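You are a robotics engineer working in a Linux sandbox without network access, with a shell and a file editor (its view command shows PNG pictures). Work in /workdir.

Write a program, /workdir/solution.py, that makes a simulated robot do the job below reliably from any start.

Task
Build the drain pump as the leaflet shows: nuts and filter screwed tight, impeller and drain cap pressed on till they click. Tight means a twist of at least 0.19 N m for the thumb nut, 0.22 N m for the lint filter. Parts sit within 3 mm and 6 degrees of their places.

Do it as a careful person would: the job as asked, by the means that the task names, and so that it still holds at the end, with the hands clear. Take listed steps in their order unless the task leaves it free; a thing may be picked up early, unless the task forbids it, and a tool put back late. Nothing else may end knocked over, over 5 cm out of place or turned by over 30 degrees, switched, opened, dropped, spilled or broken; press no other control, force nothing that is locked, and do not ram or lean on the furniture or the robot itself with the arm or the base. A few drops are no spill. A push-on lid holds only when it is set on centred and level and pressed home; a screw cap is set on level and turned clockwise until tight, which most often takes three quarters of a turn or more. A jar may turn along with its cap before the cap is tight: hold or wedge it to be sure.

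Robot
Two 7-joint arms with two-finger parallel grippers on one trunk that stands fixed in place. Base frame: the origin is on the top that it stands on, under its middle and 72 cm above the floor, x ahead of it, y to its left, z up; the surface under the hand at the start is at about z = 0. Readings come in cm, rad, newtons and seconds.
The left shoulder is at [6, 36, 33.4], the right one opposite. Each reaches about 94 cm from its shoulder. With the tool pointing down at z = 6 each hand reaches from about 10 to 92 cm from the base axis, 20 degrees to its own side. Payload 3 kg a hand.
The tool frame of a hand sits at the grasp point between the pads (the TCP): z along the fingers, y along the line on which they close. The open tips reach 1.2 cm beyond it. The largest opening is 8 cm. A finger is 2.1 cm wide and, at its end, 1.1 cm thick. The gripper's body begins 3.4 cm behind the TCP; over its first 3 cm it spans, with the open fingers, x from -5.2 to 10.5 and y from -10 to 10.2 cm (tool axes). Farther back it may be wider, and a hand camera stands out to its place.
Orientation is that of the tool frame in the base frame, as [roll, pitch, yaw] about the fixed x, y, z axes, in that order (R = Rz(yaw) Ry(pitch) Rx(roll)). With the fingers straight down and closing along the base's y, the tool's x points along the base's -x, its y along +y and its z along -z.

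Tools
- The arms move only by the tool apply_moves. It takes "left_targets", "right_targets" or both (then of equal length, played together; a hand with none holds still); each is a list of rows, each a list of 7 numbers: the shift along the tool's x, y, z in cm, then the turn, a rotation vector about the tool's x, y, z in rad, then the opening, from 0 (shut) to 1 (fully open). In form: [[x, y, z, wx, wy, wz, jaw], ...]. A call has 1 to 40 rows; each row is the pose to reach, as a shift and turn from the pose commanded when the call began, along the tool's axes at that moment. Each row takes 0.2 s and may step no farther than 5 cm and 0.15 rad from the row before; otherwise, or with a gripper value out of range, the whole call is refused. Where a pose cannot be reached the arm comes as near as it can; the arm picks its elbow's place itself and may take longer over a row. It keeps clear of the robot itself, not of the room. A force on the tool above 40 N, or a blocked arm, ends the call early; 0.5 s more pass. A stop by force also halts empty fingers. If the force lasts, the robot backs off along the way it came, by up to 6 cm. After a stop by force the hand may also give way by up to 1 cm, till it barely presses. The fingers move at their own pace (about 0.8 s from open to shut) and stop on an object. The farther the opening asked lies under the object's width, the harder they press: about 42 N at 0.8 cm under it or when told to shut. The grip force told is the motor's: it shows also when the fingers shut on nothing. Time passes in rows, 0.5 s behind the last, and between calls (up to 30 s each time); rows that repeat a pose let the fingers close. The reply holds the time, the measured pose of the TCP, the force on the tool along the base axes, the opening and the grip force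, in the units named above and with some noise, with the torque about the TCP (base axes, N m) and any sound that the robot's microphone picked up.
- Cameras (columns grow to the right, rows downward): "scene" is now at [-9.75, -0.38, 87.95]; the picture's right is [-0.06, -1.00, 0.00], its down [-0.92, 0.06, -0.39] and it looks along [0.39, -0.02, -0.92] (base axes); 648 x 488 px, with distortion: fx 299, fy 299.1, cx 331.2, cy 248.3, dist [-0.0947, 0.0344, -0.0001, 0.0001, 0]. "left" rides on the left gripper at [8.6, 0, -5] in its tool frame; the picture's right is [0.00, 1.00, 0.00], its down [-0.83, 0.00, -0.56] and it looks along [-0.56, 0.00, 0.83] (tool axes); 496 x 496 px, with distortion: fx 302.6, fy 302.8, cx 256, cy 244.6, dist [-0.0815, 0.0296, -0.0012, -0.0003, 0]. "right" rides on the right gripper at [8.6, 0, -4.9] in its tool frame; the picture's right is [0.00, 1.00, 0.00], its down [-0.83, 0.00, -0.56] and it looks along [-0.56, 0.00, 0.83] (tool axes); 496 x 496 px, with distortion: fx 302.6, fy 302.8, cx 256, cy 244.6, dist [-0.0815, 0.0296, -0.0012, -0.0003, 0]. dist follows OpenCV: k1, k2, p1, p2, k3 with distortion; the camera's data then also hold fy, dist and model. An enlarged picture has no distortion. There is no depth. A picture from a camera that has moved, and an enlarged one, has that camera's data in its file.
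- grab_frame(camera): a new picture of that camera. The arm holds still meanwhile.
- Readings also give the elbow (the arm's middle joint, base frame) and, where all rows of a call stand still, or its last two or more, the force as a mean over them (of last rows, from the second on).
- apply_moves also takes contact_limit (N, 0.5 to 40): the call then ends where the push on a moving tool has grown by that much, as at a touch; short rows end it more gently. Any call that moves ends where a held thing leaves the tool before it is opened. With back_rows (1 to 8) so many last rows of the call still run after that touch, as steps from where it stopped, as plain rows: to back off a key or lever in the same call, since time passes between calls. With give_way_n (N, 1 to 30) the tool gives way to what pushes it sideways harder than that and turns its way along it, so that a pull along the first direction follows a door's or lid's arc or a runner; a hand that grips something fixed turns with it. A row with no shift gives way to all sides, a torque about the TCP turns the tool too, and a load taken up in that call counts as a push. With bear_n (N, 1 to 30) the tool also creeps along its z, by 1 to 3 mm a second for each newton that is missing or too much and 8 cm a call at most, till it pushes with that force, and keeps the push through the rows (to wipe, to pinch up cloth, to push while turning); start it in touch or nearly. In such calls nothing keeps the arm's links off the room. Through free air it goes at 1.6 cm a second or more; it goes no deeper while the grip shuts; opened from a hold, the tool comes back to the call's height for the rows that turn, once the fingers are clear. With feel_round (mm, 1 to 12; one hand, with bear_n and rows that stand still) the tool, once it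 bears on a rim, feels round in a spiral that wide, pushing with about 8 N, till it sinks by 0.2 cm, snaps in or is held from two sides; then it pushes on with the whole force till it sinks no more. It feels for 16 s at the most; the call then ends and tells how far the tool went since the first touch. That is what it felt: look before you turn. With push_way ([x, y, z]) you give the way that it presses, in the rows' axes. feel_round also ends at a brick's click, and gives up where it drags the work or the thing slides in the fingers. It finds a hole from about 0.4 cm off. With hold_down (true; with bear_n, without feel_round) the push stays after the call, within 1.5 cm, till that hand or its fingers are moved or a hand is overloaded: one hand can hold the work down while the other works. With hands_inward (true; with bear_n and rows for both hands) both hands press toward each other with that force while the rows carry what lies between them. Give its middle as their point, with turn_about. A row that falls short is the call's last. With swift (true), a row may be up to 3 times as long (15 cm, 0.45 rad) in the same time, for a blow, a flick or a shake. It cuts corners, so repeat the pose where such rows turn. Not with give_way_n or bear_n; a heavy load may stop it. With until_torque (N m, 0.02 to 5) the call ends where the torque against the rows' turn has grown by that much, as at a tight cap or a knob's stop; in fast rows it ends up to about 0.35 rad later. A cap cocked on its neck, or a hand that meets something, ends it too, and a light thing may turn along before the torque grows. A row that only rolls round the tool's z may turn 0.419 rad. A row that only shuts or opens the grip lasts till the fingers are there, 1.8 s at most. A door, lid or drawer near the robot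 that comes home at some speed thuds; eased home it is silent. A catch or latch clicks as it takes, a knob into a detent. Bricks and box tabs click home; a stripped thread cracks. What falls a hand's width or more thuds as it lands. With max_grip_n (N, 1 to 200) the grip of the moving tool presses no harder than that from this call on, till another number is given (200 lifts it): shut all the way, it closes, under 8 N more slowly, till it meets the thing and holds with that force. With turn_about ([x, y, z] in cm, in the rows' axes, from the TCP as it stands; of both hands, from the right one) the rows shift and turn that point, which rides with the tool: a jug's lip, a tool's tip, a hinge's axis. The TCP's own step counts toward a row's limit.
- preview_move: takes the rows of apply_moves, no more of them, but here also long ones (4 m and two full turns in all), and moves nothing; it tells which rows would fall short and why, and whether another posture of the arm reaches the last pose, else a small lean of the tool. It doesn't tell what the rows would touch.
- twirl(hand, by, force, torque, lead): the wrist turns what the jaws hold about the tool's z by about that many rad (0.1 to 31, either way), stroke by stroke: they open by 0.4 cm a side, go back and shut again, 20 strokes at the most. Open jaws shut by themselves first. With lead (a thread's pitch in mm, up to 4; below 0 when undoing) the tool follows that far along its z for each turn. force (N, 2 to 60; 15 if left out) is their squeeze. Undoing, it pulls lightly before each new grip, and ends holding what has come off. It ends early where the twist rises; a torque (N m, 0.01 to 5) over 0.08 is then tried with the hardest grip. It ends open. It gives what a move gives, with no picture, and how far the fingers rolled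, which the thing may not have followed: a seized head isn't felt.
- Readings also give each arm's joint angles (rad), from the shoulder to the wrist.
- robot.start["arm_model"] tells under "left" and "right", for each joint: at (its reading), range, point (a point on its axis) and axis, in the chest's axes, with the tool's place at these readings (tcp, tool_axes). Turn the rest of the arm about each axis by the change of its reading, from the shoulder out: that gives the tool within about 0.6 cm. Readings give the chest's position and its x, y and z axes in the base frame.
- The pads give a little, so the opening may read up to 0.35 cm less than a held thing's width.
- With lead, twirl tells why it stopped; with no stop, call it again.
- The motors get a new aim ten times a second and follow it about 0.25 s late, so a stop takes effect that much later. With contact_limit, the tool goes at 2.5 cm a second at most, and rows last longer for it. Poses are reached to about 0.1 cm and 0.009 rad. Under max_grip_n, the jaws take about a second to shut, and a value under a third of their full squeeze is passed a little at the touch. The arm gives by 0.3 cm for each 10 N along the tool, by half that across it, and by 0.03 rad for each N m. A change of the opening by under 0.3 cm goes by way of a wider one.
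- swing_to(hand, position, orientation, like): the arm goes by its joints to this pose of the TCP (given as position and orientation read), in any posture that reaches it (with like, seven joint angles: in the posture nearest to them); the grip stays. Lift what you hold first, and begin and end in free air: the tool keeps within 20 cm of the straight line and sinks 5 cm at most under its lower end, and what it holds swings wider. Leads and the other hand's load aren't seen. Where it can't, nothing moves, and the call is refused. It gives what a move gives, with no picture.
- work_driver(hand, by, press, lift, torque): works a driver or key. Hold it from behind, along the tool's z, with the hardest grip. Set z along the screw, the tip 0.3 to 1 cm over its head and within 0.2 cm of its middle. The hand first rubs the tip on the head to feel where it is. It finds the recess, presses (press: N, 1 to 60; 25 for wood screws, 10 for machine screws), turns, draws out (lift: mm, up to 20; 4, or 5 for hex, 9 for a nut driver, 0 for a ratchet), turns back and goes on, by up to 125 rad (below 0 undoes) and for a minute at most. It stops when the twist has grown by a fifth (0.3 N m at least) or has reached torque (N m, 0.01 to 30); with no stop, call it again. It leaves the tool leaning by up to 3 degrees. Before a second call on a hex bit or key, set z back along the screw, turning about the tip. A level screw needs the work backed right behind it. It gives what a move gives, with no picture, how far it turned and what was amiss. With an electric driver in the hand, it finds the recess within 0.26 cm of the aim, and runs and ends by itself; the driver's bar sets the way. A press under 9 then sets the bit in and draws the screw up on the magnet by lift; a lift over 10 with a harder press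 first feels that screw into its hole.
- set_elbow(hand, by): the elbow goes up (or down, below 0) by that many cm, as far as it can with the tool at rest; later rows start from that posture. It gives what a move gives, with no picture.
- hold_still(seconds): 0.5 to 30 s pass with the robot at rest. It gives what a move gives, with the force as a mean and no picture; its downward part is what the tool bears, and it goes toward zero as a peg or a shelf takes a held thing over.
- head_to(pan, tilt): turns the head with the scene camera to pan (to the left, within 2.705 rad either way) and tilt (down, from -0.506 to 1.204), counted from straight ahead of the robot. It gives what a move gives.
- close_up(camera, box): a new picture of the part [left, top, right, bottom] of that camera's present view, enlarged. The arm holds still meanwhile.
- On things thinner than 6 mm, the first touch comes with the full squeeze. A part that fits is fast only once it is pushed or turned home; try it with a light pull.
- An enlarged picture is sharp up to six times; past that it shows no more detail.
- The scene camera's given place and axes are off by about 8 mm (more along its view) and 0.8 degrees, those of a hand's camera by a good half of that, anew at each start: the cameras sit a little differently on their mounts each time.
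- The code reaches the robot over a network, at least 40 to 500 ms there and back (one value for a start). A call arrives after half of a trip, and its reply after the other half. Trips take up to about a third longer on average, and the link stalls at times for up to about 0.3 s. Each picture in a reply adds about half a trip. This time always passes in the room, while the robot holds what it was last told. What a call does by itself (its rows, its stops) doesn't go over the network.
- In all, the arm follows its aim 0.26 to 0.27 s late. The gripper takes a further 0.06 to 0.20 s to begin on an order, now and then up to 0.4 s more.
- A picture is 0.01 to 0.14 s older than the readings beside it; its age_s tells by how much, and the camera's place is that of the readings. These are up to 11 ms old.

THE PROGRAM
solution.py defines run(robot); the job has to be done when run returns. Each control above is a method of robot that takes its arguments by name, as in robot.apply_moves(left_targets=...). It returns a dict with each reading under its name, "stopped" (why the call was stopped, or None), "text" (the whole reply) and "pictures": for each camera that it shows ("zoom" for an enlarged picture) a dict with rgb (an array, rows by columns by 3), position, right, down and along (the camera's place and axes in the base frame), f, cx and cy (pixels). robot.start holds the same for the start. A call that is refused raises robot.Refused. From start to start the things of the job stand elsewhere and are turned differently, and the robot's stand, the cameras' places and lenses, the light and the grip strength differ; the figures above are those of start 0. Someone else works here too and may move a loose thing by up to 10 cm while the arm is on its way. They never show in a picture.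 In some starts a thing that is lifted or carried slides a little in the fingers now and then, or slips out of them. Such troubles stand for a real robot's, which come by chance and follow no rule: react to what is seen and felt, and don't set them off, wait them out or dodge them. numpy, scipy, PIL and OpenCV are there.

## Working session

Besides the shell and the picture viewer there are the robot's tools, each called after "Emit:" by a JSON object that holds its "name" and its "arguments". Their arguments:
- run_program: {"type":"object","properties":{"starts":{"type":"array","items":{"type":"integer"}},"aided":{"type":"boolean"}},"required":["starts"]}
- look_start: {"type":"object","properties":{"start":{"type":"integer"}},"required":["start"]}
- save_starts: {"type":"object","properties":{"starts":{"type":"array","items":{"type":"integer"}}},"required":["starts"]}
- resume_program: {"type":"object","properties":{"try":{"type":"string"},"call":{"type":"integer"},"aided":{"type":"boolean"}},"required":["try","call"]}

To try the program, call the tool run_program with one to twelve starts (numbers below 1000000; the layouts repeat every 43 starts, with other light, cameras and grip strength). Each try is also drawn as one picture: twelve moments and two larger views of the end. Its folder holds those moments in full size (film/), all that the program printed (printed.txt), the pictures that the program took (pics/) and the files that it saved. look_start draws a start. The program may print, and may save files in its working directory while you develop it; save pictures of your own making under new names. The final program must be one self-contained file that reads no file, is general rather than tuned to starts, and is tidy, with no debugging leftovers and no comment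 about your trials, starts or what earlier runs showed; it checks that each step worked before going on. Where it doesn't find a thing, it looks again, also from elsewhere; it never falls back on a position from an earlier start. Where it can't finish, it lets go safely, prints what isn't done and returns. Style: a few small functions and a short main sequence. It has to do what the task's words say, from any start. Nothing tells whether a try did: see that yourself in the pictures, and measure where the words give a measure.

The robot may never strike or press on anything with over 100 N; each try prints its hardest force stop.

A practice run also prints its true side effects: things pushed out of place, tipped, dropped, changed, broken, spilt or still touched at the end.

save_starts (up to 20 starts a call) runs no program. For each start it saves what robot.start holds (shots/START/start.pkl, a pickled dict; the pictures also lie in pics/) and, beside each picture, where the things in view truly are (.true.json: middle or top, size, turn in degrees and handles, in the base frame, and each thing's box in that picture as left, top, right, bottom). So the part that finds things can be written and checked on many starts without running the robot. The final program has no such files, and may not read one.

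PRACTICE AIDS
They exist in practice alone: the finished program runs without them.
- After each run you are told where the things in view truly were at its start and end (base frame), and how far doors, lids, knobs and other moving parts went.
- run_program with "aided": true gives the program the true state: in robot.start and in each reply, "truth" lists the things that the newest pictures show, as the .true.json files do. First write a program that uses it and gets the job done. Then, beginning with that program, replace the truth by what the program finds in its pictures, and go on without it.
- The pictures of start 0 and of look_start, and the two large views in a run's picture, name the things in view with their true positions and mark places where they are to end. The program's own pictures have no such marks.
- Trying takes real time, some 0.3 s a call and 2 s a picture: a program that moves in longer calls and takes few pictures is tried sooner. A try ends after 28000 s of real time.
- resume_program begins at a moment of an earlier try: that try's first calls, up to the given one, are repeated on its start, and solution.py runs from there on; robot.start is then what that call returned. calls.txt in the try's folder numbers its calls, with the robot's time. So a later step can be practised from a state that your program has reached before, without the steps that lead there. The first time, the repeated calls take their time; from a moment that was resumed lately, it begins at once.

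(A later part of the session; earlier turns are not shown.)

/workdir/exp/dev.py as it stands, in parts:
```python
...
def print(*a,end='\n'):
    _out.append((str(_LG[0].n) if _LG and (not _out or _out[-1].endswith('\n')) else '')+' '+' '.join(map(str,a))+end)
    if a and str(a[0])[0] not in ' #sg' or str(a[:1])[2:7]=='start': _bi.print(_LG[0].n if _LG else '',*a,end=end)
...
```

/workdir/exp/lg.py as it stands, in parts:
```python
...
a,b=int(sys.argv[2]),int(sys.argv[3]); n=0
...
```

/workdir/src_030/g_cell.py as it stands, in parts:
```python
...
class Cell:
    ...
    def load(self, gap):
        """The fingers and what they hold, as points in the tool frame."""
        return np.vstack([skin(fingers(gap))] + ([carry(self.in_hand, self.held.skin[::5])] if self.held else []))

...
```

Emit:
{"name": "run_program", "arguments": {"starts": [44,43,46,47,52,57,62,53]}}

```text
start 44: the program ran to its end; ended at 1353 s after 526 calls; force stops 1, the hardest at 40 N; side effects: none; picture: runs/030_start44/film.png
truly, at the start (base frame, cm): magnet rotor middle [27.8, -6.4, 4.5], turned -141.0 degrees; brass bearing middle [18.4, 6.1, 0.8], turned -108.0 degrees; shaft seal middle [18.9, 23.9, 0.5], turned -71.0 degrees; red housing seal middle [33.5, 33.5, 2.0], turned -90.0 degrees; pump housing middle [38.2, -4.0, 5.1], turned -90.0 degrees; green filter seal middle [40.9, 37.0, 2.0], turned -90.0 degrees; thumb nut middle [30.0, 0.1, 2.2], turned 71.0 degrees; thumb nut middle [19.1, -1.6, 1.2], turned 121.0 degrees; impeller middle [21.7, 11.6, 2.0], turned 5.0 degrees; lint filter middle [38.8, -17.1, 4.6], turned -19.0 degrees; drain cap middle [26.9, -21.5, 1.0], turned -135.0 degrees; pump leaflet middle [60.7, 2.2, 13.3], turned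 -90.0 degrees; pump motor middle [31.7, 12.0, 8.7], turned -90.0 degrees; blue work board middle [32.5, 12.0, 1.0], turned -90.0 degrees
truly, at the end (base frame, cm): red housing seal middle [30.3, 12.0, 7.4], turned -23.0 degrees; pump housing middle [30.6, 12.0, 11.6], turned -91.0 degrees; green filter seal middle [30.4, 12.0, 15.3], turned -169.0 degrees; thumb nut middle [30.4, 16.6, 16.3], turned 36.0 degrees; thumb nut middle [30.3, 7.4, 16.3], turned 100.0 degrees; lint filter middle [30.4, 12.0, 15.5], turned -21.0 degrees; drain cap middle [27.0, 8.8, 12.0], turned 164.0 degrees
526 calls 526 clock 1352.7 real 1827 cpu 240

start 43: the program ran to its end; ended at 1700 s after 700 calls; force stops 0; side effects: none; picture: runs/030_start43/film.png
truly, at the start (base frame, cm): magnet rotor middle [13.2, 13.9, 3.5], turned 20.0 degrees; brass bearing middle [42.6, 31.7, 0.8], turned -57.0 degrees; shaft seal middle [14.2, -8.1, 1.0], turned -148.0 degrees; red housing seal middle [28.5, 23.5, 2.0], turned -90.0 degrees; pump housing middle [33.3, -14.0, 5.1], turned -90.0 degrees; green filter seal middle [35.9, 27.0, 2.0], turned -90.0 degrees; thumb nut middle [29.9, -25.1, 2.2], turned -75.0 degrees; thumb nut middle [23.1, -32.9, 1.2], turned -40.0 degrees; impeller middle [14.0, -1.7, 1.6], turned -77.0 degrees; lint filter middle [19.1, -24.0, 4.6], turned -49.0 degrees; drain cap middle [42.0, 0.6, 0.9], turned 94.0 degrees; pump leaflet middle [56.1, -6.4, 13.3], turned -93.0 degrees; pump motor middle [26.7, 2.0, 8.7], turned -90.0 degrees; blue work board middle [27.5, 2.0, 1.0], turned -90.0 degrees
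truly, at the end (base frame, cm): brass bearing middle [25.5, 2.0, 7.4], turned 25.0 degrees; pump housing middle [25.6, 2.0, 11.7], turned -90.0 degrees; thumb nut middle [25.4, -2.6, 16.3], turned 96.0 degrees; lint filter middle [39.9, -40.2, 3.6], turned -67.0 degrees; pump motor middle [26.6, 2.0, 8.7], turned -90.0 degrees; blue work board middle [27.5, 2.0, 1.0], turned -90.0 degrees; pump leaflet middle [56.1, -6.4, 13.3], turned -93.0 degrees
truly, parts that move: door lever turns from 0 (shut) to 40 (open) degrees: -0 at the start, -0 to -0 on the way, -0 at the end
118 Trying again: the right arm finds no way there
130 Trying again: the right arm finds no way there
157 Trying again: the left arm falls short
161 Trying again: the left arm falls short
164 Trying again: the shaft seal slipped out of the fingers
215 Trying again: the right arm finds no way there
289 Trying again: the fingers did not close on the impeller
315 Trying again: the fingers did not close on the impeller
333 Trying again: the fingers did not close on the impeller
359 Trying again: the fingers did not close on the impeller
378 Trying again: the fingers did not close on the impeller
400 Trying again: the fingers did not close on the impeller
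418 Trying again: the impeller is not where it was just seen
577 Trying again: the left arm falls short
594 Trying again: the left arm falls short
700 ll, cell.parts[6])
    ~~~~~~^^^^^^^^^^^^^^^^^^^^^
  File "solution.py", line 1413, in fasten
    fast = tighten_nut(cell)
  File "solution.py", line 1380, in tighten_nut
    reply = arm.read(cell.robot.twirl(hand=arm.side, by=12, force=15, torque=NUT_TWIST, lead=1))
                     ~~~~~~~~~~~~~~~~^^^^^^^^^^^^^^^^^^^^^^^^^^^^^^^^^^^^^^^^^^^^^^^^^^^^^^^^^^
  File "solution.py", line 1512, in call
    if s.clock>LIMIT: raise TimeoutError
                      ^^^^^^^^^^^^^^^^^^
TimeoutError

700 calls 700 clock 1700.3 real 2184 cpu 407

start 46: the program ran to its end; ended at 1562 s after 510 calls; force stops 0; side effects: none; picture: runs/030_start46/film.png
truly, at the start (base frame, cm): magnet rotor middle [41.1, -6.0, 4.5], turned 34.0 degrees; brass bearing middle [27.4, 13.2, 1.8], turned -174.0 degrees; shaft seal middle [40.8, 8.1, 1.5], turned 94.0 degrees; red housing seal middle [33.5, 23.5, 2.0], turned -90.0 degrees; pump housing middle [40.9, -18.5, 5.1], turned -94.0 degrees; green filter seal middle [40.9, 27.0, 2.0], turned -90.0 degrees; thumb nut middle [18.0, -16.1, 1.2], turned 120.0 degrees; thumb nut middle [31.2, -12.9, 2.2], turned -40.0 degrees; impeller middle [17.2, 14.6, 1.0], turned -148.0 degrees; lint filter middle [28.6, -34.2, 2.8], turned -13.0 degrees; drain cap middle [15.6, -4.3, 1.0], turned -169.0 degrees; pump leaflet middle [58.2, -11.7, 13.3], turned -90.0 degrees; pump motor middle [31.7, 2.0, 8.7], turned -90.0 degrees; blue work board middle [32.5, 2.0, 1.0], turned -90.0 degrees
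truly, at the end (base frame, cm): magnet rotor middle [30.3, 2.2, 6.7], turned 179.0 degrees; shaft seal middle [30.3, 2.2, 8.7], turned 143.0 degrees; pump housing middle [30.5, 2.2, 11.6], turned -92.0 degrees; green filter seal middle [30.3, 2.3, 15.3], turned -149.0 degrees; thumb nut middle [30.2, -2.4, 16.3], turned -170.0 degrees; thumb nut middle [30.4, 6.8, 16.3], turned -96.0 degrees; lint filter middle [28.6, -34.2, 2.8], turned -13.0 degrees; drain cap middle [15.6, -4.3, 1.0], turned -169.0 degrees; pump leaflet middle [58.2, -11.7, 13.3], turned -90.0 degrees
truly, parts that move: door lever turns from 0 (shut) to 40 (open) degrees: -0 at the start, -0 to -0 on the way, -0 at the end
90 Trying again: the left arm finds no way there
404 Trying again: the right arm falls short
418 Trying again: the right arm falls short
433 Trying again: the right arm falls short
447 Trying again: the right arm falls short
449 Trying again: the right arm finds no way there
464 Trying again: the right arm falls short
466 Trying again: the right arm finds no way there
496 Trying again: the left arm falls short
496 FAILED the filter cannot be fitted
496 Trying again: the left arm finds no way there
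498 Trying again: the left arm finds no way there
500 Trying again: the left arm finds no way there
502 Trying again: the left arm finds no way there
504 Trying again: the left arm finds no way there
506 Trying again: the left arm finds no way there
508 Trying again: the left arm finds no way there
510 Trying again: the left arm finds no way there
510 FAILED the drain cap cannot be fitted
510 Traceback (most recent call last):
  File "solution.py", line 1556, in run
    try: _run(lg)
         ~~~~^^^^
  File "solution.py", line 1495, in run
    cell.park()
    ~~~~~~~~~^^
  File "solution.py", line 779, in park
    self.travel(self.arm, [parked(self.arm)])
    ~~~~~~~~~~~^^^^^^^^^^^^^^^^^^^^^^^^^^^^^^
  File "solution.py", line 757, in travel
    raise Trouble(f"the {arm.side} arm finds no way there")
<run_path>.Trouble: the left arm finds no way there

510 calls 510 clock 1562.0 real 2133 cpu 391

start 47: the program ran to its end; ended at 1505 s after 525 calls; force stops 0; side effects: none; picture: runs/030_start47/film.png
truly, at the start (base frame, cm): magnet rotor middle [43.7, -10.9, 4.5], turned -11.0 degrees; brass bearing middle [18.9, -9.4, 1.2], turned 164.0 degrees; shaft seal middle [33.1, 33.5, 0.5], turned -79.0 degrees; red housing seal middle [33.5, 18.5, 2.0], turned -90.0 degrees; pump housing middle [37.0, -25.7, 5.1], turned 1.0 degrees; green filter seal middle [40.9, 22.0, 2.0], turned -90.0 degrees; thumb nut middle [17.4, -16.1, 1.2], turned -134.0 degrees; thumb nut middle [18.4, 8.0, 1.2], turned -80.0 degrees; impeller middle [19.0, 17.3, 1.6], turned 64.0 degrees; lint filter middle [27.2, -38.6, 3.6], turned -46.0 degrees; drain cap middle [27.3, -19.8, 2.0], turned -3.0 degrees; pump leaflet middle [56.9, -2.9, 13.3], turned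 -90.0 degrees; pump motor middle [31.7, -3.0, 8.7], turned -90.0 degrees
truly, at the end (base frame, cm): pump housing middle [30.4, -3.1, 11.6], turned -92.0 degrees; green filter seal middle [30.1, -3.1, 15.3], turned -150.0 degrees; thumb nut middle [30.1, -7.7, 16.3], turned -75.0 degrees; lint filter middle [27.2, -38.6, 3.6], turned -46.0 degrees; drain cap middle [27.3, -19.8, 2.0], turned -3.0 degrees
truly, parts that move: door lever turns from 0 (shut) to 40 (open) degrees: -0 at the start, -0 to -0 on the way, -0 at the end
174 Trying again: the left arm finds no way there
234 Trying again: the fingers did not close on the impeller
247 Trying again: the impeller is not where it was just seen
497 Trying again: the left arm falls short
499 Trying again: the left arm finds no way there
501 Trying again: the left arm finds no way there
503 Trying again: the left arm finds no way there
505 Trying again: the left arm finds no way there
507 Trying again: the left arm finds no way there
509 Trying again: the left arm finds no way there
511 Trying again: the left arm finds no way there
511 FAILED the filter cannot be fitted
511 Trying again: the left arm finds no way there
513 Trying again: the left arm finds no way there
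515 Trying again: the left arm finds no way there
517 Trying again: the left arm finds no way there
519 Trying again: the left arm finds no way there
521 Trying again: the left arm finds no way there
523 Trying again: the left arm finds no way there
525 Trying again: the left arm finds no way there
525 FAILED the drain cap cannot be fitted
525 Traceback (most recent call last):
  File "solution.py", line 1556, in run
    try: _run(lg)
         ~~~~^^^^
  File "solution.py", line 1495, in run
    cell.park()
    ~~~~~~~~~^^
  File "solution.py", line 779, in park
    self.travel(self.arm, [parked(self.arm)])
    ~~~~~~~~~~~^^^^^^^^^^^^^^^^^^^^^^^^^^^^^^
  File "solution.py", line 757, in travel
    raise Trouble(f"the {arm.side} arm finds no way there")
<run_path>.Trouble: the left arm finds no way there

525 calls 525 clock 1505.3 real 1975 cpu 306

start 52: the program ran to its end; ended at 827 s after 355 calls; force stops 1, the hardest at 40 N; side effects: none; picture: runs/030_start52/film.png
truly, at the start (base frame, cm): magnet rotor middle [46.0, 24.4, 3.5], turned -64.0 degrees; brass bearing middle [44.5, -12.0, 1.8], turned -62.0 degrees; shaft seal middle [15.9, 11.5, 0.5], turned 28.0 degrees; red housing seal middle [33.5, 13.5, 2.0], turned -90.0 degrees; pump housing middle [38.3, -24.0, 5.1], turned -90.0 degrees; green filter seal middle [40.9, 17.0, 2.0], turned -90.0 degrees; thumb nut middle [15.4, -14.3, 1.2], turned -44.0 degrees; thumb nut middle [12.7, -17.3, 1.3], turned 18.0 degrees; impeller middle [49.5, 17.2, 1.0], turned -110.0 degrees; lint filter middle [24.7, -38.3, 4.6], turned 145.0 degrees; drain cap middle [24.9, -25.7, 2.0], turned -165.0 degrees; pump leaflet middle [57.5, -8.0, 13.3], turned -90.0 degrees; pump motor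 middle [31.7, -8.0, 8.7], turned -90.0 degrees; blue work board middle [32.5, -8.0, 1.0], turned -90.0 degrees
truly, at the end (base frame, cm): magnet rotor middle [30.4, -7.5, 6.7], turned -47.0 degrees; pump housing middle [30.7, -7.5, 11.7], turned -86.0 degrees; green filter seal middle [40.9, 17.0, 2.0], turned -90.0 degrees; thumb nut middle [30.2, -2.9, 16.3], turned -135.0 degrees; thumb nut middle [25.3, 12.4, 2.3], turned -95.0 degrees; impeller middle [30.4, -7.5, 10.1], turned 40.0 degrees; lint filter middle [24.7, -38.3, 4.6], turned 145.0 degrees; drain cap middle [24.9, -25.7, 2.0], turned -165.0 degrees
truly, parts that move: door lever turns from 0 (shut) to 40 (open) degrees: -0 at the start, -0 to -0 on the way, -0 at the end
342 Trying again: the left arm falls short
343 Trying again: the left arm finds no way there
344 Trying again: the left arm finds no way there
345 Trying again: the left arm finds no way there
346 Trying again: the left arm finds no way there
347 Trying again: the left arm finds no way there
348 Trying again: the left arm finds no way there
349 Trying again: the left arm finds no way there
349 FAILED the right nut cannot be fitted
349 Not done: the left arm finds no way there
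355 calls 355 clock 826.9 real 1174 cpu 184

start 57: the program ran to its end; ended at 1702 s after 587 calls; force stops 0; side effects: pump filter is still touched; picture: runs/030_start57/film.png
truly, at the start (base frame, cm): magnet rotor middle [28.4, 30.7, 4.5], turned -47.0 degrees; brass bearing middle [18.4, -1.5, 0.8], turned 79.0 degrees; red housing seal middle [33.5, 23.5, 2.0], turned -90.0 degrees; pump housing middle [38.2, -14.0, 5.1], turned -90.0 degrees; green filter seal middle [40.9, 27.0, 2.0], turned -90.0 degrees; thumb nut middle [37.8, -24.6, 2.2], turned -57.0 degrees; thumb nut middle [20.1, 7.4, 2.2], turned 100.0 degrees; impeller middle [21.9, 15.8, 2.0], turned -166.0 degrees; lint filter middle [20.7, -31.7, 3.6], turned 140.0 degrees; drain cap middle [43.3, -26.0, 2.0], turned -90.0 degrees; pump leaflet middle [61.3, -4.4, 13.3], turned -90.0 degrees
truly, at the end (base frame, cm): shaft seal middle [45.5, 2.4, 1.1], turned 22.0 degrees; red housing seal middle [30.3, 1.9, 7.4], turned -42.0 degrees; pump housing middle [30.6, 1.9, 11.6], turned -91.0 degrees; green filter seal middle [30.3, 2.0, 15.3], turned -149.0 degrees; thumb nut middle [30.4, -2.6, 16.3], turned -16.0 degrees; thumb nut middle [30.4, 6.6, 16.3], turned 13.0 degrees; impeller middle [30.4, 2.0, 10.1], turned 147.0 degrees; lint filter middle [30.4, 2.0, 19.7], turned 149.0 degrees; drain cap middle [43.3, -26.0, 2.0], turned -91.0 degrees; pump motor middle [31.6, 2.0, 8.7], turned -90.0 degrees; blue work board middle [32.5, 2.0, 1.0], turned -90.0 degrees; pump leaflet middle [61.3, -4.4, 13.3], turned -90.0 degrees
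truly, parts that move: door lever turns from 0 (shut) to 40 (open) degrees: -0 at the start, -0 to -0 on the way, -0 at the end
269 FAILED the shaft seal is nowhere to be seen
349 Trying again: the red seal sits too high
362 Trying again: there is no room for the fingers at the red seal
369 Trying again: there is no room for the fingers at the red seal
376 Trying again: there is no room for the fingers at the red seal
383 Trying again: there is no room for the fingers at the red seal
390 Trying again: there is no room for the fingers at the red seal
397 Trying again: there is no room for the fingers at the red seal
404 Trying again: there is no room for the fingers at the red seal
404 FAILED the red seal cannot be fitted
587 ions)
           ~~~~~~~~~^^^^^^^^^^^^^^^^^^^^^^^^^^^^^^^^^^^^^^^^^^
  File "solution.py", line 334, in play
    return self.read(self.robot.apply_moves(**{self.side + "_targets": [[*row, self.opening / 8] for row in rows]}, **options))
                     ~~~~~~~~~~~~~~~~~~~~~~^^^^^^^^^^^^^^^^^^^^^^^^^^^^^^^^^^^^^^^^^^^^^^^^^^^^^^^^^^^^^^^^^^^^^^^^^^^^^^^^^^^
  File "solution.py", line 1512, in call
    if s.clock>LIMIT: raise TimeoutError
                      ^^^^^^^^^^^^^^^^^^
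TimeoutError

587 calls 587 clock 1701.9 real 2040 cpu 296

start 62: the program ran to its end; ended at 1705 s after 638 calls; force stops 1, the hardest at 40 N; side effects: none; picture: runs/030_start62/film.png
truly, at the start (base frame, cm): magnet rotor middle [15.3, 18.3, 3.5], turned 161.0 degrees; brass bearing middle [45.1, 44.2, 1.0], turned 104.0 degrees; shaft seal middle [23.0, 15.8, 1.5], turned 103.0 degrees; red housing seal middle [33.5, 33.5, 2.0], turned -90.0 degrees; pump housing middle [35.8, -7.4, 5.1], turned 103.0 degrees; green filter seal middle [40.9, 37.0, 2.0], turned -90.0 degrees; thumb nut middle [14.5, -16.5, 1.2], turned 13.0 degrees; thumb nut middle [17.9, 6.3, 1.2], turned -45.0 degrees; impeller middle [25.7, 24.3, 2.0], turned 113.0 degrees; lint filter middle [39.3, -23.6, 2.8], turned 175.0 degrees; drain cap middle [16.1, -0.6, 1.0], turned 134.0 degrees; pump leaflet middle [61.6, 17.0, 13.3], turned -90.0 degrees; pump motor middle [31.7, 12.0, 8.7], turned -90.0 degrees; blue work board middle [32.5, 12.0, 1.0], turned -90.0 degrees
truly, at the end (base frame, cm): brass bearing middle [30.0, 12.2, 7.4], turned 130.0 degrees; red housing seal middle [30.0, 12.2, 7.4], turned -131.0 degrees; pump housing middle [30.2, 12.2, 11.7], turned -93.0 degrees; green filter seal middle [30.0, 12.2, 15.3], turned -35.0 degrees; thumb nut middle [29.8, 7.6, 16.3], turned 172.0 degrees; thumb nut middle [30.2, 16.8, 16.3], turned -106.0 degrees; lint filter middle [29.9, 12.2, 15.5], turned -52.0 degrees; drain cap middle [19.0, 13.2, 1.0], turned -99.0 degrees; pump motor middle [31.2, 12.2, 8.7], turned -92.0 degrees; blue work board middle [32.5, 12.0, 1.0], turned -90.0 degrees; pump leaflet middle [61.6, 17.0, 13.3],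 turned -90.0 degrees
521 Trying again: the right arm falls short
540 Trying again: the drain cap slipped out of the fingers
561 Trying again: stopped in row 2 (left hand): the force on the tool changed by as much as was asked; the commanded pose now lies on the row's line, as far along as the tool got
582 Trying again: stopped in row 2 (right hand): the force on the tool passed its limit at 40 N (the readings are from after the stop); the commanded pose is now the measured one
597 Trying again: stopped in row 2 (right hand): the force on the tool changed by as much as was asked; the commanded pose now lies on the row's line, as far along as the tool got
617 Trying again: the drain cap slipped out of the fingers
638 ions)
           ~~~~~~~~~^^^^^^^^^^^^^^^^^^^^^^^^^^^^^^^^^^^^^^^^^^
  File "solution.py", line 334, in play
    return self.read(self.robot.apply_moves(**{self.side + "_targets": [[*row, self.opening / 8] for row in rows]}, **options))
                     ~~~~~~~~~~~~~~~~~~~~~~^^^^^^^^^^^^^^^^^^^^^^^^^^^^^^^^^^^^^^^^^^^^^^^^^^^^^^^^^^^^^^^^^^^^^^^^^^^^^^^^^^^
  File "solution.py", line 1512, in call
    if s.clock>LIMIT: raise TimeoutError
                      ^^^^^^^^^^^^^^^^^^
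TimeoutError

638 calls 638 clock 1704.9 real 2125 cpu 279

start 53: the program ran to its end; ended at 1732 s after 594 calls; force stops 0; side effects: none; picture: runs/030_start53/film.png
truly, at the start (base frame, cm): magnet rotor middle [43.2, 16.5, 3.5], turned -95.0 degrees; brass bearing middle [44.2, -2.9, 1.8], turned -81.0 degrees; shaft seal middle [34.9, -3.6, 1.5], turned -171.0 degrees; red housing seal middle [33.5, 3.5, 2.0], turned -90.0 degrees; pump housing middle [38.0, -36.8, 5.1], turned 86.0 degrees; green filter seal middle [40.9, 7.0, 2.0], turned -90.0 degrees; thumb nut middle [19.1, -28.8, 1.2], turned 130.0 degrees; impeller middle [17.8, -2.6, 1.0], turned -180.0 degrees; drain cap middle [40.3, -50.4, 1.0], turned 51.0 degrees; pump leaflet middle [59.3, -24.5, 13.3], turned -88.0 degrees; pump motor middle [31.7, -18.0, 8.7], turned -90.0 degrees; blue work board middle [32.5, -18.0, 1.0], turned -90.0 degrees
truly, at the end (base frame, cm): magnet rotor middle [30.2, -18.0, 6.7], turned -106.0 degrees; brass bearing middle [30.3, -18.0, 7.4], turned 179.0 degrees; pump housing middle [30.4, -18.0, 11.6], turned -92.0 degrees; green filter seal middle [40.9, 7.0, 2.0], turned -90.0 degrees; thumb nut middle [30.1, -22.6, 16.3], turned -53.0 degrees; thumb nut middle [30.3, -13.4, 16.3], turned 129.0 degrees; impeller middle [30.2, -18.0, 10.1], turned 142.0 degrees; lint filter middle [16.2, -43.4, 3.6], turned 111.0 degrees; drain cap middle [40.3, -50.4, 1.0], turned 51.0 degrees; pump motor middle [31.4, -18.0, 8.7], turned -91.0 degrees; blue work board middle [32.5, -18.0, 1.0], turned -90.0 degrees; pump leaflet middle [59.3, -24.5, 13.3], turned -88.0 degrees
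truly, parts that move: door lever turns from 0 (shut) to 40 (open) degrees: -0 at the start, -0 to -0 on the way, -0 at the end
403 Trying again: there is no room for the fingers at the right nut
416 Trying again: there is no room for the fingers at the right nut
425 Trying again: there is no room for the fingers at the right nut
437 Trying again: there is no room for the fingers at the right nut
449 Trying again: there is no room for the fingers at the right nut
594 ine 1466, in install
    fast = fasten(cell, part)
  File "solution.py", line 1413, in fasten
    fast = tighten_nut(cell)
  File "solution.py", line 1380, in tighten_nut
    reply = arm.read(cell.robot.twirl(hand=arm.side, by=12, force=15, torque=NUT_TWIST, lead=1))
                     ~~~~~~~~~~~~~~~~^^^^^^^^^^^^^^^^^^^^^^^^^^^^^^^^^^^^^^^^^^^^^^^^^^^^^^^^^^
  File "solution.py", line 1512, in call
    if s.clock>LIMIT: raise TimeoutError
                      ^^^^^^^^^^^^^^^^^^
TimeoutError

594 calls 594 clock 1732.2 real 2162 cpu 498
```

```bash
cd /workdir
cut -c1-170 runs/030_start44/out.txt
```

```text
13    survey 0.73
26    calib right 0.64 [30.51 12.01  0.99] -0.21
41    calib left 0.58 [30.63 11.95  0.99] -0.11
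41    noted bearing 0.80 [18.41  6.06  0.8 ] 0
41    noted shaft seal 0.72 [18.99 23.94  0.45] 0
41    noted impeller 0.81 [21.78 11.59  1.93] 0
41    noted red seal 0.89 [33.75 33.55  1.99] 0
41    noted housing 0.70 [38.09 -4.15  5.07] 0
41    noted left nut 0.65 [30.04 -0.02  2.19] 0
41    noted right nut 0.68 [19.08 -1.68  1.2 ] 0
41    noted green seal 0.74 [41.17 37.01  2.  ] 0
41    noted filter 0.61 [ 38.81 -17.34   4.61] 0
41    noted drain cap 0.86 [ 26.86 -21.73   1.  ] 0
41    noted rotor 0.78 [27.83 -6.54  4.48] 0
41 # 41 rotor t 67.3
44    far 0.58 [27.91 -6.48  4.48] 0
47    far 0.61 [27.94 -6.46  4.48] 0
50    near 0.61 0.72 [27.92 -6.47  4.49] 0 left final -70
53    gap 0.66 0.74
54 # 54 rotor held t 116.9
58    held 0.74 [-0.13  0.1  -0.03] [-0.75  0.09  0.  ]
59    motor 0.55 [-0.01  0.03  0.  ] -0.13  
61    held 0.72 [-0.05 -0.03 -0.02] [0.11 0.38 0.  ]
62    motor 0.51 [-0.03  0.02 -0.  ] -0.10  
68    down 3.76 [ 0.04 -0.05  5.95] t0.2
69    felt 1.24 [-0.2  -0.03  3.44] t1.9 
69 # 69 rotor in t 156.4
74    motor 0.57 [-0.03  0.03  0.  ] -0.09  sits 0.67 [0.11 0.24 2.6 ] t0.3
80    motor 0.54 [ 0.01 -0.02 -0.01] -0.03  sits 0.64 [ 0.05 -0.03  2.24] t0.0
80    RESULT rotor True 0.04
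80 # 80 bearing t 168.4
88    far 0.92 [18.4   6.08  0.8 ] 0
92    near 0.89 0.91 [18.41  6.1   0.8 ] 0 right final -170
100    gap 2.69 2.8
101 # 101 bearing held t 203.0
105    held 0.90 [-0.  0.  0.] [-0.05  0.15  0.  ]
106    motor 0.61 [-0.1   0.06 -0.  ] -0.12  guide 0.60 [ 0.06 -0.    2.2 ] 
108    held 0.83 [-0.01 -0.    0.01] [-0.04 -0.13 -0.  ]
109    motor 0.61 [-0.11  0.07 -0.  ] -0.13  guide 0.68 [ 0.06 -0.    2.2 ] 
113    down 2.43 [0.02 0.07 8.02] t0.4
113 # 113 bearing in t 219.7
117    motor 0.68 [-0.12  0.05  0.  ] -0.25  sits 0.86 [-0.03  0.02  5.67] t0.2
117    RESULT bearing True 0.07
117 # 117 shaft seal t 222.3
121    far 0.76 [18.92 23.91  0.45] 0
125    near 0.79 0.81 [18.91 23.9   0.45] 0 right cross 180
130    gap 2.05 2.2
136    set up [50.21 35.98  0.49] 0 -0.06
150    far 0.76 [50.31 35.94  0.45] 0
153    near 0.71 0.81 [50.32 35.96  0.45] 0 left final 35
156    gap 2.09 2.2
157 # 157 shaft seal held t 305.4
162    held 0.79 [-0.03 -0.1  -0.05] [0.3  0.04 0.  ]
163    motor 0.59 [ 0.12 -0.04  0.  ] -0.21  guide 0.58 [0.   0.08 2.2 ] 
165    held 0.75 [-0.01  0.01 -0.01] [-0.    0.04 -0.  ]
166    motor 0.59 [ 0.11 -0.04  0.  ] -0.20  guide 0.64 [-0.01  0.08  2.2 ] 
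169    down 1.23 [ 0.1  -0.03  8.43] t0.1
169 # 169 shaft seal in t 321.1
173    motor 0.61 [ 0.12 -0.07 -0.  ] -0.13  sits 0.83 [-0.   -0.01  7.22] t0.2
173    RESULT shaft seal True 0.02
173 # 173 impeller t 323.3
177    far 0.81 [21.8  11.56  1.93] 0
181    near 0.79 0.77 [21.8  11.57  1.93] 0 left cross 15
189    gap 3.64 3.8
194    set up [ 24.11 -12.05   2.04] 0 -0.00
200    far 0.80 [ 24.16 -12.15   1.94] 0
203    near 0.71 0.81 [ 24.16 -12.14   1.94] 0 left final 64
206    gap 2.22 2.2
207 # 207 impeller held t 395.5
211    held 0.73 [-0.03  0.05 -0.11] [ 0.06 -0.76  0.36]
212    motor 0.53 [-0.03  0.03  0.  ] -0.12  guide 0.51 [0.01 0.01 2.2 ] 
214    held? 0.71 0.71
214    held 0.71 [-0.    0.01 -0.08] [-0.18  0.15 -0.86]
215    motor 0.55 [-0.03  0.03 -0.  ] -0.12  guide 0.51 [0.   0.01 2.2 ] 
221    down 0.79 [-0.03 -0.06  8.89] t0.7
221 # 221 impeller in t 414.9
225    motor 0.61 [-0.04  0.04  0.  ] -0.14  sits 0.75 [0.01 0.01 8.3 ] t0.2
235    press 6 12.25 [-0.1, 0.4, 5.8] snap 
240    motor 0.62 [-0.01 -0.02  0.  ] -0.19  sits 0.75 [0.02 0.05 8.2 ] t0.2
240    RESULT impeller True 0.10
240 # 240 red seal t 436.9
255    far 0.87 [33.53 33.49  1.99] 0
259    near 0.90 0.90 [33.52 33.5   1.99] 0 right final -170
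262    gap 5.59 5.8
263 # 263 red seal held t 494.0
268    held 0.93 [0.01 0.01 0.02] [-0.07  0.09  0.  ]
269    motor 0.57 [-0.05  0.07  0.  ] -0.18  
271    held 0.90 [0.   0.03 0.  ] [-0.05  0.06  0.  ]
272    motor 0.50 [-0.07  0.07 -0.  ] -0.16  
279    down 2.83 [-0.12  0.06  9.03] t0.1
279 # 279 red seal in t 515.2
283    motor 0.60 [-0.07  0.06  0.  ] -0.22  sits 0.78 [-0.03  0.01  6.2 ] t0.3
283    RESULT red seal True -0.00
283 # 283 housing t 517.6
287    far 0.63 [38.02 -4.    5.07] 0
289    near 0.59 0.59 [38.01 -3.99  5.06] 0 right final -90
292    gap 5.74 5.8
293 # 293 housing held t 539.9
297    held? 0.56 0.56
297    held 0.56 [-0.06 -0.01  0.01] [ 0.26 -0.05  0.03]
298    motor 0.62 [0.01 0.   0.  ] -0.23  
300    held 0.59 [0.02 0.01 0.02] [-0.03  0.08 -0.05]
301    motor 0.62 [ 0.01 -0.    0.  ] -0.22  
308    down -0.01 [0.05 0.03 6.59] t0.0
308 # 308 housing in t 564.6
312    motor 0.66 [ 0.   -0.03 -0.  ] -0.14  sits 0.60 [0.06 0.04 6.58] t0.2
312    RESULT housing True -0.02
312 # 312 left nut t 566.9
315    far 0.72 [30.01  0.14  2.19] 0
319    near 0.72 0.71 [30.01  0.12  2.19] 0 right final -90
322    gap 2.35 2.45
323 # 323 left nut held t 586.0
327    held 0.84 [ 0.01  0.02 -0.02] [0.23 0.23 0.  ]
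328    motor 0.44 [ 0.04  0.02 -0.  ] -0.20  
330    held 0.81 [-0.03  0.01 -0.02] [-0.01 -0.16 -0.  ]
331    motor 0.44 [ 0.03  0.04 -0.  ] -0.21  
336    down 0.56 [-0.02  4.62 14.66] t0.1
336 # 336 left nut in t 600.8
337    twirl 18.02 12.008 5 3.74 None 
338    twirl 17.69 12.008 5 3.74 None 
339    twirl 17.46 12.008 5 3.8 None 
340    twirl 17.46 3.019 3 3.76 None the twist at the wrist rose to the torque asked for
344    motor 0.48 [ 0.04  0.09 -0.  ] -0.17  sits 0.74 [-0.05  4.52 14.14] t0.1
344    RESULT left nut True 0.04
344 # 344 right nut t 771.9
347    far 0.69 [19.09 -1.59  1.2 ] 0
351    near 0.74 0.70 [19.09 -1.58  1.2 ] 0 right final -110
354    gap 2.35 2.45
355 # 355 right nut held t 792.1
359    held 0.73 [ 0.02 -0.   -0.02] [0.47 0.66 0.  ]
360    motor 0.55 [ 0.02 -0.02 -0.  ] -0.15  
362    held 0.73 [-0.05  0.03  0.  ] [-0.06 -0.11  0.  ]
363    motor 0.49 [ 0.02  0.   -0.  ] -0.19  
370    down 0.62 [-0.05 -4.66 14.72] t0.4
370 # 370 right nut in t 808.4
371    twirl 18.05 12.008 6 3.77 None 
372    twirl 17.84 12.008 6 3.78 None 
373    twirl 17.53 12.008 5 3.78 None 
374    twirl 17.53 6.51 5 3.78 None the twist at the wrist rose to the torque asked for
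378    motor 0.62 [ 0.02 -0.14 -0.  ] -0.88  sits 0.67 [-0.01 -4.6  14.11] t0.3
378    RESULT right nut True 0.01
388    twirl 17.62 12.008 8 3.83 None 
389    twirl 17.59 0.785 2 3.87 None the twist at the wrist rose to the torque asked for
391 # 391 green seal t 1102.0
401    far 0.86 [41.   36.94  2.  ] 0
405    near 0.90 0.91 [41.   36.93  1.99] 0 left final -180
408    gap 5.67 5.8
409 # 409 green seal held t 1133.1
413    held 0.91 [-0.06  0.07 -0.04] [ 1.63 -0.21  0.  ]
414    motor 0.49 [-0.05 -0.   -0.  ] -0.81  guide 0.50 [ 0.02 -0.01  6.6 ] 
416    held 0.88 [ 0.03  0.   -0.03] [ 1.63 -0.11 -0.  ]
417    motor 0.45 [-0.06  0.02 -0.01] -0.86  guide 0.48 [0.01 0.   6.6 ] 
424    down 0.18 [-0.02  0.05 14.27] t0.6
424 # 424 green seal in t 1151.5
428    motor 0.52 [-0.07  0.04 -0.  ] -0.76  sits 0.71 [ 0.03  0.   14.04] t0.4
428    RESULT green seal True -0.06
428 # 428 filter t 1154.2
432    far 0.58 [ 38.89 -17.17   4.61] 0
435    far 0.50 [ 38.91 -17.18   4.61] 0
439    near 0.51 0.69 [ 38.89 -17.17   4.6 ] 0 left final 161
444    gap 1.22 1.25
445 # 445 filter held t 1196.2
449    held 0.66 [-0.02  0.01  0.09] [-0.3   0.07  0.37]
450    motor 0.47 [ 0.03 -0.04 -0.  ] -0.86  guide 0.51 [ 0.01 -0.    6.6 ] 
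452    held? 0.62 0.62
452    held 0.62 [ 0.01 -0.01  0.  ] [-0.48 -0.01 -0.16]
453    motor 0.46 [ 0.03 -0.04 -0.  ] -0.91  guide 0.53 [0.01 0.   6.6 ] 
456    down 3.49 [ 0.11 -0.06 14.32] t0.3
457    felt 0.61 [ 0.03 -0.02 11.44] t0.3 it sank and bears again, or is held from two sides
457 # 457 filter in t 1221.0
459    roll 19.35 q7 -2.27 [-5.7, 0.1, 5.5] [0.07, 0.37, -0.04] None 
460    roll 19.29 q7 -3.23 [-2.8, 3.8, 4.4] [0.3, 0.17, -0.03] None 
464    gap 1.21
465    roll 19.33 q7 -3.09 [-5.8, -0.6, 5.0] [0.24, 0.24, -0.01] None 
469    gap 1.18
470    roll 19.23 q7 -2.98 [-0.9, -0.3, 7.5] [0.32, 0.27, 0.0] None 
471    roll 19.21 q7 -3.31 [0.0, -0.2, 4.7] [0.25, 0.25, 0.05] None 
475    gap 1.19
476    roll 19.10 q7 -2.51 [-0.1, -0.8, 2.1] [-0.1, -0.02, -0.08] None the torque grew by the amount asked
477    nudge 19.10 q7 -2.55 [-0.6, -0.2, 0.0] [0.01, 0.0, 0.35] None 
481    motor 0.59 [ 0.08 -0.03 -0.  ] -0.79  sits 0.61 [ 0.01 -0.05 10.8 ] t0.7
481    RESULT filter True -0.03
481 # 481 drain cap t 1265.1
484    far 0.74 [ 27.01 -21.54   1.  ] 0
488    near 0.70 0.64 [ 27.   -21.53   1.  ] 0 left final 90
491    gap 1.68 1.8
492 # 492 drain cap held t 1296.8
497    held 0.75 [ 0.28  0.07 -0.13] [-0.76 -0.82  0.  ]
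498    motor 0.52 [-0.04  0.01 -0.  ] -0.88  guide 0.65 [0.  0.  6.6] 
500    held? 0.73 0.74
500    held 0.73 [ 0.04  0.01 -0.01] [ 0.04 -0.21 -0.  ]
501    motor 0.52 [-0.04  0.02 -0.01] -0.91  guide 0.66 [ 0.  -0.   6.6] 
508    down 0.96 [-3.31 -3.2  10.9 ] t0.1
509    felt 0.28 [-3.34 -3.21 10.23] t0.4 it sank and bears again, or is held from two sides
509 # 509 drain cap in t 1326.6
510    press 6 12.71 [0.6, 1.3, 8.1] None 
511    press 12 12.62 [-0.1, 4.4, 14.6] snap 
516    motor 0.48 [-0.06  0.02 -0.  ] -1.00  sits 0.88 [-3.29 -3.25 10.36] t1.2
522    motor 0.46 [-0.   -0.03 -0.  ] -1.17  sits 0.63 [-3.32 -3.27 10.03] t0.9
522    RESULT drain cap True 0.08
526 calls 526 clock 1352.7 real 1827 cpu 240
```

View /workdir/runs/030_start44/film.png

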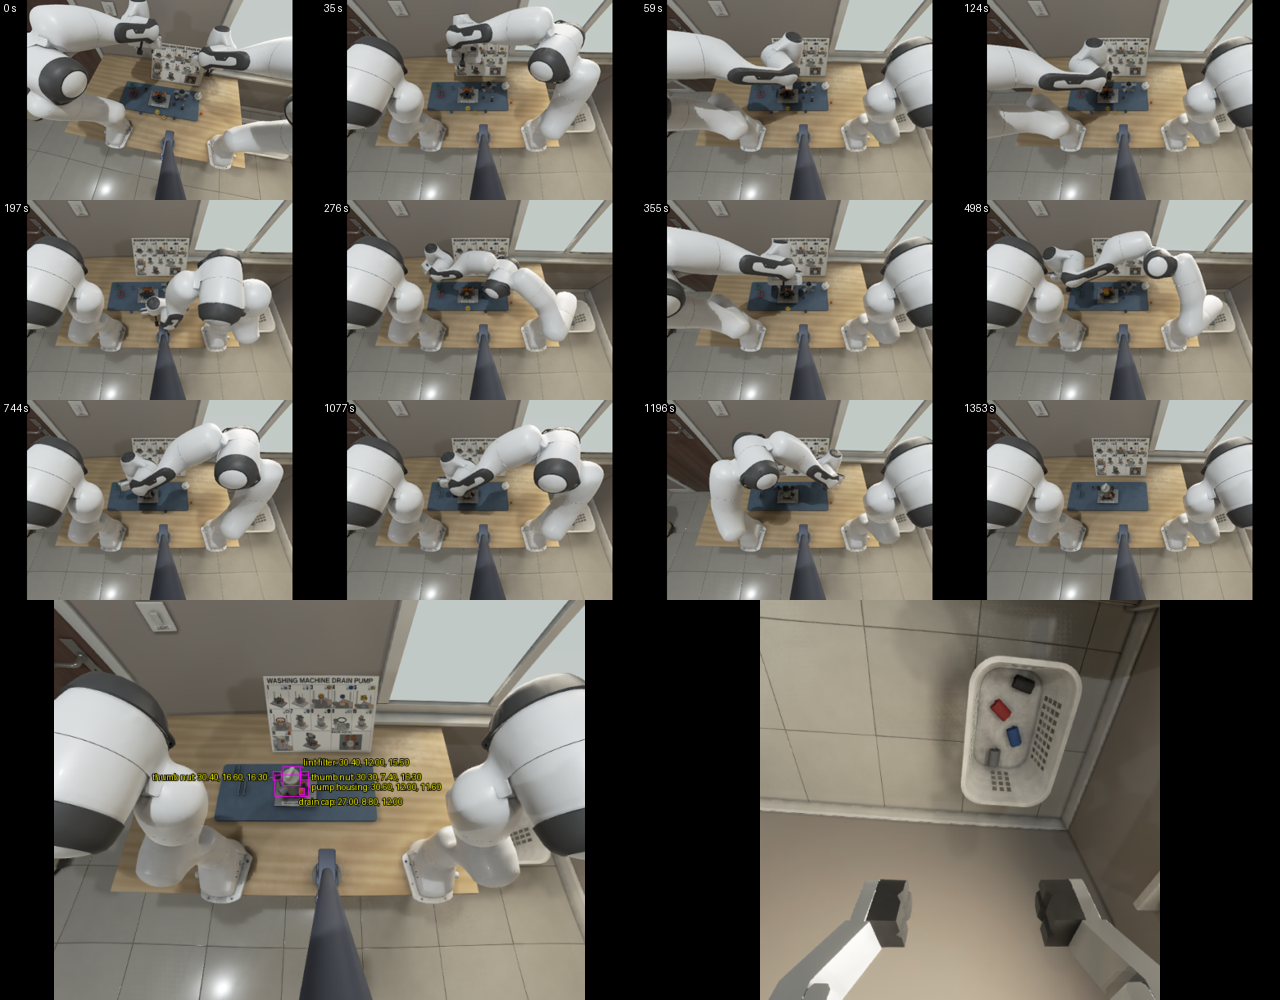

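```bash
cd /workdir && cat exp/lg.py; cat > exp/stops.py <<'EOF'
import pickle,sys,re
for d in sys.argv[1:]:
    L=[e for e in pickle.load(open(d+'/log.pkl','rb')) if e[0] not in('note',)]
    for i,(n,kw,r) in enumerate(L):
        t=r.get('stopped') or ''
        k=[a for a in r if 'reach' in a or 'short' in a or a=='refused']
        if 'limit' in t or 'block' in t or k or (r.get('heard') and r['heard']!='snap'): print(d[-7:],i,n,t[:90],[(a[:30],str(r[a])[:170]) for a in k],r.get('heard') or '')
EOF
python3 exp/stops.py runs/030_start* | cut -c1-260 | head -70
```

```text
"""python3 exp/lg.py RUN from to : compact log"""
import sys,pickle,glob,numpy as np
d=glob.glob(f'/workdir/runs/{sys.argv[1]}*')[0]; L=pickle.load(open(d+'/log.pkl','rb'))
a,b=int(sys.argv[2]),int(sys.argv[3]); n=0
for e in L:
    if e[0]=='note' and e[1][0]=='state': n=e[1][2]['n']; break
    n-=0
k=None
for name,kw,r in L[1:]:
    if name=='note':
        if kw[0]=='state': k=kw[2]['n']; 
        if k is not None and a<=k<=b: print('--',kw[0],kw[1] if kw[0]=='state' else '')
        continue
    k=(k or 0)+1
    if not a<=k<=b: continue
    s=kw.get('hand') or ('left' if 'left_targets' in kw else 'right' if 'right_targets' in kw else None)
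    o={x:y for x,y in kw.items() if x not in('left_targets','right_targets','hand','position','orientation','like','box')}
    if 'refused' in r: print(k,name,'REFUSED',r['refused'][:150]); continue
    if s: print(k,name[:5],s[0],len(kw.get(s+'_targets',[])),r['clock'],r[s+'_position'],np.round(np.degrees(r[s+'_orientation'])).astype(int).tolist(),'F',r[s+'_force'],'g',r[s+'_finger_gap'],('q',np.round(r[s+'_joint angles'],2).tolist()) if len(sys.argv)>4 else '',o or '',(r['stopped'] or '')[-90:])
    else: print(k,name,o)
start43 155 swing_to  [('refused', 'it found no way there; nothing moved')] 
start43 156 apply_moves  [('left hand out of reach, approa', 'row 13 (row 13: the arm would meet the other arm; short by 0.2 cm and 0.087 rad)')] 
start43 157 apply_moves  [('left hand out of reach, approa', 'row 1 (row 1: the arm would meet the other arm; short by 1.7 cm and 0.105 rad)')] 
start43 158 apply_moves  [('left hand out of reach, approa', 'row 1 (row 1: the arm would meet the other arm; short by 1.1 cm and 0.0 rad)')] 
start43 159 swing_to  [('refused', 'it found no way there; nothing moved')] 
start43 160 apply_moves  [('left hand out of reach, approa', 'row 1 (row 1: the arm would meet the other arm; short by 0.2 cm and 0.122 rad)')] 
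start43 161 apply_moves  [('left hand out of reach, approa', 'row 1 (row 1: the arm would meet the other arm; short by 0.5 cm and 0.122 rad)')] 
start43 162 apply_moves  [('left hand out of reach, approa', 'row 1 (row 1: the arm would meet the other arm; short by 1.2 cm and 0.0 rad)')] 
start43 164 swing_to stopped (left hand): the held thing left the tool; the commanded pose is now the measured  [] thud
start43 570 swing_to  [('refused', 'it found no way there; nothing moved')] 
start43 575 swing_to  [('refused', 'it found no way there; nothing moved')] 
start43 576 apply_moves  [('left hand out of reach, approa', 'row 4 (row 4: the arm would meet the other arm; short by 2.6 cm and 0.07 rad)')] 
start43 577 apply_moves  [('left hand out of reach, approa', 'row 1 (row 1: the arm would meet the other arm; short by 2.6 cm and 0.07 rad)')] 
start43 579 apply_moves  [('left hand out of reach, approa', 'row 1 (row 1: the arm would meet the other arm; short by 1.1 cm and 0.0 rad)')] 
start43 586 swing_to  [('refused', 'it found no way there; nothing moved')] 
start43 591 swing_to  [('refused', 'it found no way there; nothing moved')] 
start43 592 apply_moves  [('left hand out of reach, approa', 'row 3 (row 3: the arm would meet the other arm; short by 2.9 cm and 0.052 rad)')] 
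start43 594 apply_moves  [('left hand out of reach, approa', 'row 7 (row 7: the arm would meet the other arm; short by 0.9 cm and 0.0 rad)')] 
start43 596 apply_moves  [('left hand out of reach, approa', 'row 1 (row 1: the arm would meet the other arm; short by 1.1 cm and 0.0 rad)')] 
start44 189 apply_moves stopped in row 1 (left hand): the force on the tool passed its limit at 40 N (the readings [] 
start44 252 swing_to  [('refused', 'it found no way there; nothing moved')] 
start44 512 apply_moves  [] pop
start46 404 apply_moves  [('right hand out of reach, appro', 'row 5 (row 5: joint 4 at its end (1 is at the shoulder); short by 1.6 cm and 0.0 rad)')] 
start46 406 apply_moves  [('right hand out of reach, appro', 'row 1 (row 1: joint 4 at its end (1 is at the shoulder); short by 0.8 cm and 0.0 rad)')] 
start46 418 apply_moves  [('right hand out of reach, appro', 'row 3 (row 3: joint 4 at its end (1 is at the shoulder); short by 2.0 cm and 0.0 rad)')] 
start46 433 apply_moves  [('right hand out of reach, appro', 'row 5 (row 5: joint 4 at its end (1 is at the shoulder); short by 1.2 cm and 0.0 rad)')] 
start46 435 apply_moves  [('right hand out of reach, appro', 'row 1 (row 1: joint 4 at its end (1 is at the shoulder); short by 0.6 cm and 0.0 rad)')] 
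start46 447 apply_moves  [('right hand out of reach, appro', 'row 3 (row 3: joint 4 at its end (1 is at the shoulder); short by 2.2 cm and 0.0 rad)')] 
start46 464 apply_moves  [('right hand out of reach, appro', 'row 3 (row 3: joint 4 at its end (1 is at the shoulder); short by 2.0 cm and 0.0 rad)')] 
start46 492 swing_to  [('refused', 'it found no way there; nothing moved')] 
start46 493 apply_moves  [('left hand out of reach, approa', 'row 2 (row 2: the arm would meet the other arm; short by 1.7 cm and 0.105 rad)')] 
start46 494 swing_to  [('refused', 'it found no way there; nothing moved')] 
start46 495 apply_moves  [('left hand out of reach, approa', 'row 1 (row 1: the arm would meet the other arm; short by 0.5 cm and 0.105 rad)')] 
start46 496 apply_moves  [('left hand out of reach, approa', 'row 1 (row 1: the arm would meet the other arm; short by 0.7 cm and 0.105 rad)')] 
start46 502 apply_moves  [('left hand out of reach, approa', 'row 2 (row 2: the arm would meet the other arm; short by 1.4 cm and 0.0 rad)')] 
start46 506 apply_moves  [('left hand out of reach, approa', 'row 3 (row 3: the arm would meet the other arm; short by 1.1 cm and 0.0 rad)')] 
start46 508 apply_moves  [('left hand out of reach, approa', 'row 1 (row 1: the arm would meet the other arm; short by 1.3 cm and 0.0 rad)')] 
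start46 510 apply_moves  [('left hand out of reach, approa', 'row 1 (row 1: the arm would meet the other arm; short by 1.3 cm and 0.0 rad)')] 
start47 495 swing_to  [('refused', 'it found no way there; nothing moved')] 
start47 496 apply_moves  [('left hand out of reach, approa', 'row 4 (row 4: the arm would meet the other arm; short by 0.9 cm and 0.105 rad)')] 
start47 497 apply_moves  [('left hand out of reach, approa', 'row 1 (row 1: the arm would meet the other arm; short by 0.9 cm and 0.105 rad)')] 
start47 505 apply_moves  [('left hand out of reach, approa', 'row 1 (row 1: the arm is stretched; short by 1.3 cm and 0.0 rad)')] 
start47 507 apply_moves  [('left hand out of reach, approa', 'row 1 (row 1: the arm is stretched; short by 1.0 cm and 0.0 rad)')] 
start47 509 apply_moves  [('left hand out of reach, approa', 'row 1 (row 1: the arm is stretched; short by 0.8 cm and 0.0 rad)')] 
start47 511 apply_moves  [('left hand out of reach, approa', 'row 1 (row 1: the arm is stretched; short by 0.8 cm and 0.0 rad)')] 
start47 513 apply_moves  [('left hand out of reach, approa', 'row 1 (row 1: the arm is stretched; short by 0.8 cm and 0.0 rad)')] 
start47 515 apply_moves  [('left hand out of reach, approa', 'row 1 (row 1: the arm is stretched; short by 0.7 cm and 0.0 rad)')] 
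start47 517 apply_moves  [('left hand out of reach, approa', 'row 2 (row 2: the arm is stretched; short by 1.4 cm and 0.0 rad)')] 
start47 519 apply_moves  [('left hand out of reach, approa', 'row 1 (row 1: the arm is stretched; short by 1.0 cm and 0.0 rad)')] 
start47 521 apply_moves  [('left hand out of reach, approa', 'row 1 (row 1: the arm is stretched; short by 1.0 cm and 0.0 rad)')] 
start47 523 apply_moves  [('left hand out of reach, approa', 'row 1 (row 1: the arm is stretched; short by 0.9 cm and 0.0 rad)')] 
start47 525 apply_moves  [('left hand out of reach, approa', 'row 1 (row 1: the arm is stretched; short by 1.0 cm and 0.0 rad)')] 
start52 136 apply_moves stopped in row 3 (right hand): the force on the tool passed its limit at 40 N (the reading [] 
start52 340 swing_to  [('refused', 'it found no way there; nothing moved')] 
start52 341 apply_moves  [('left hand out of reach, approa', 'row 2 (row 2: joint 7 at its end (1 is at the shoulder); short by 0.1 cm and 0.122 rad)')] 
start52 342 apply_moves  [('left hand out of reach, approa', 'row 1 (row 1: joint 7 at its end (1 is at the shoulder); short by 0.1 cm and 0.105 rad)')] 
start52 343 apply_moves  [('left hand out of reach, approa', 'row 1 (row 1: joint 7 at its end (1 is at the shoulder); short by 1.0 cm and 0.0 rad)')] 
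start52 344 apply_moves  [('left hand out of reach, approa', 'row 1 (row 1: joint 7 at its end (1 is at the shoulder); short by 1.3 cm and 0.0 rad)')] 
start52 345 apply_moves  [('left hand out of reach, approa', 'row 1 (row 1: joint 7 at its end (1 is at the shoulder); short by 1.3 cm and 0.0 rad)')] 
start52 346 apply_moves  [('left hand out of reach, approa', 'row 1 (row 1: joint 7 at its end (1 is at the shoulder); short by 1.2 cm and 0.0 rad)')] 
start52 347 apply_moves  [('left hand out of reach, approa', 'row 1 (row 1: joint 7 at its end (1 is at the shoulder); short by 1.2 cm and 0.0 rad)')] 
start52 348 apply_moves  [('left hand out of reach, approa', 'row 1 (row 1: joint 7 at its end (1 is at the shoulder); short by 1.3 cm and 0.0 rad)')] 
start52 349 apply_moves  [('left hand out of reach, approa', 'row 1 (row 1: joint 7 at its end (1 is at the shoulder); short by 1.2 cm and 0.0 rad)')] 
start53 248 swing_to  [('refused', 'it found no way there; nothing moved')] 
start53 255 swing_to  [('refused', 'it found no way there; nothing moved')] 
start53 259 swing_to  [('refused', 'it found no way there; nothing moved')] 
start53 260 apply_moves  [('left hand out of reach, approa', 'row 1 (row 1: the arm would meet the other arm; short by 0.5 cm and 0.0 rad)')] 
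start53 261 swing_to  [('refused', 'it found no way there; nothing moved')] 
start53 273 swing_to  [('refused', 'it found no way there; nothing moved')] 
start53 574 swing_to  [('refused', 'it found no way there; nothing moved')] 
```

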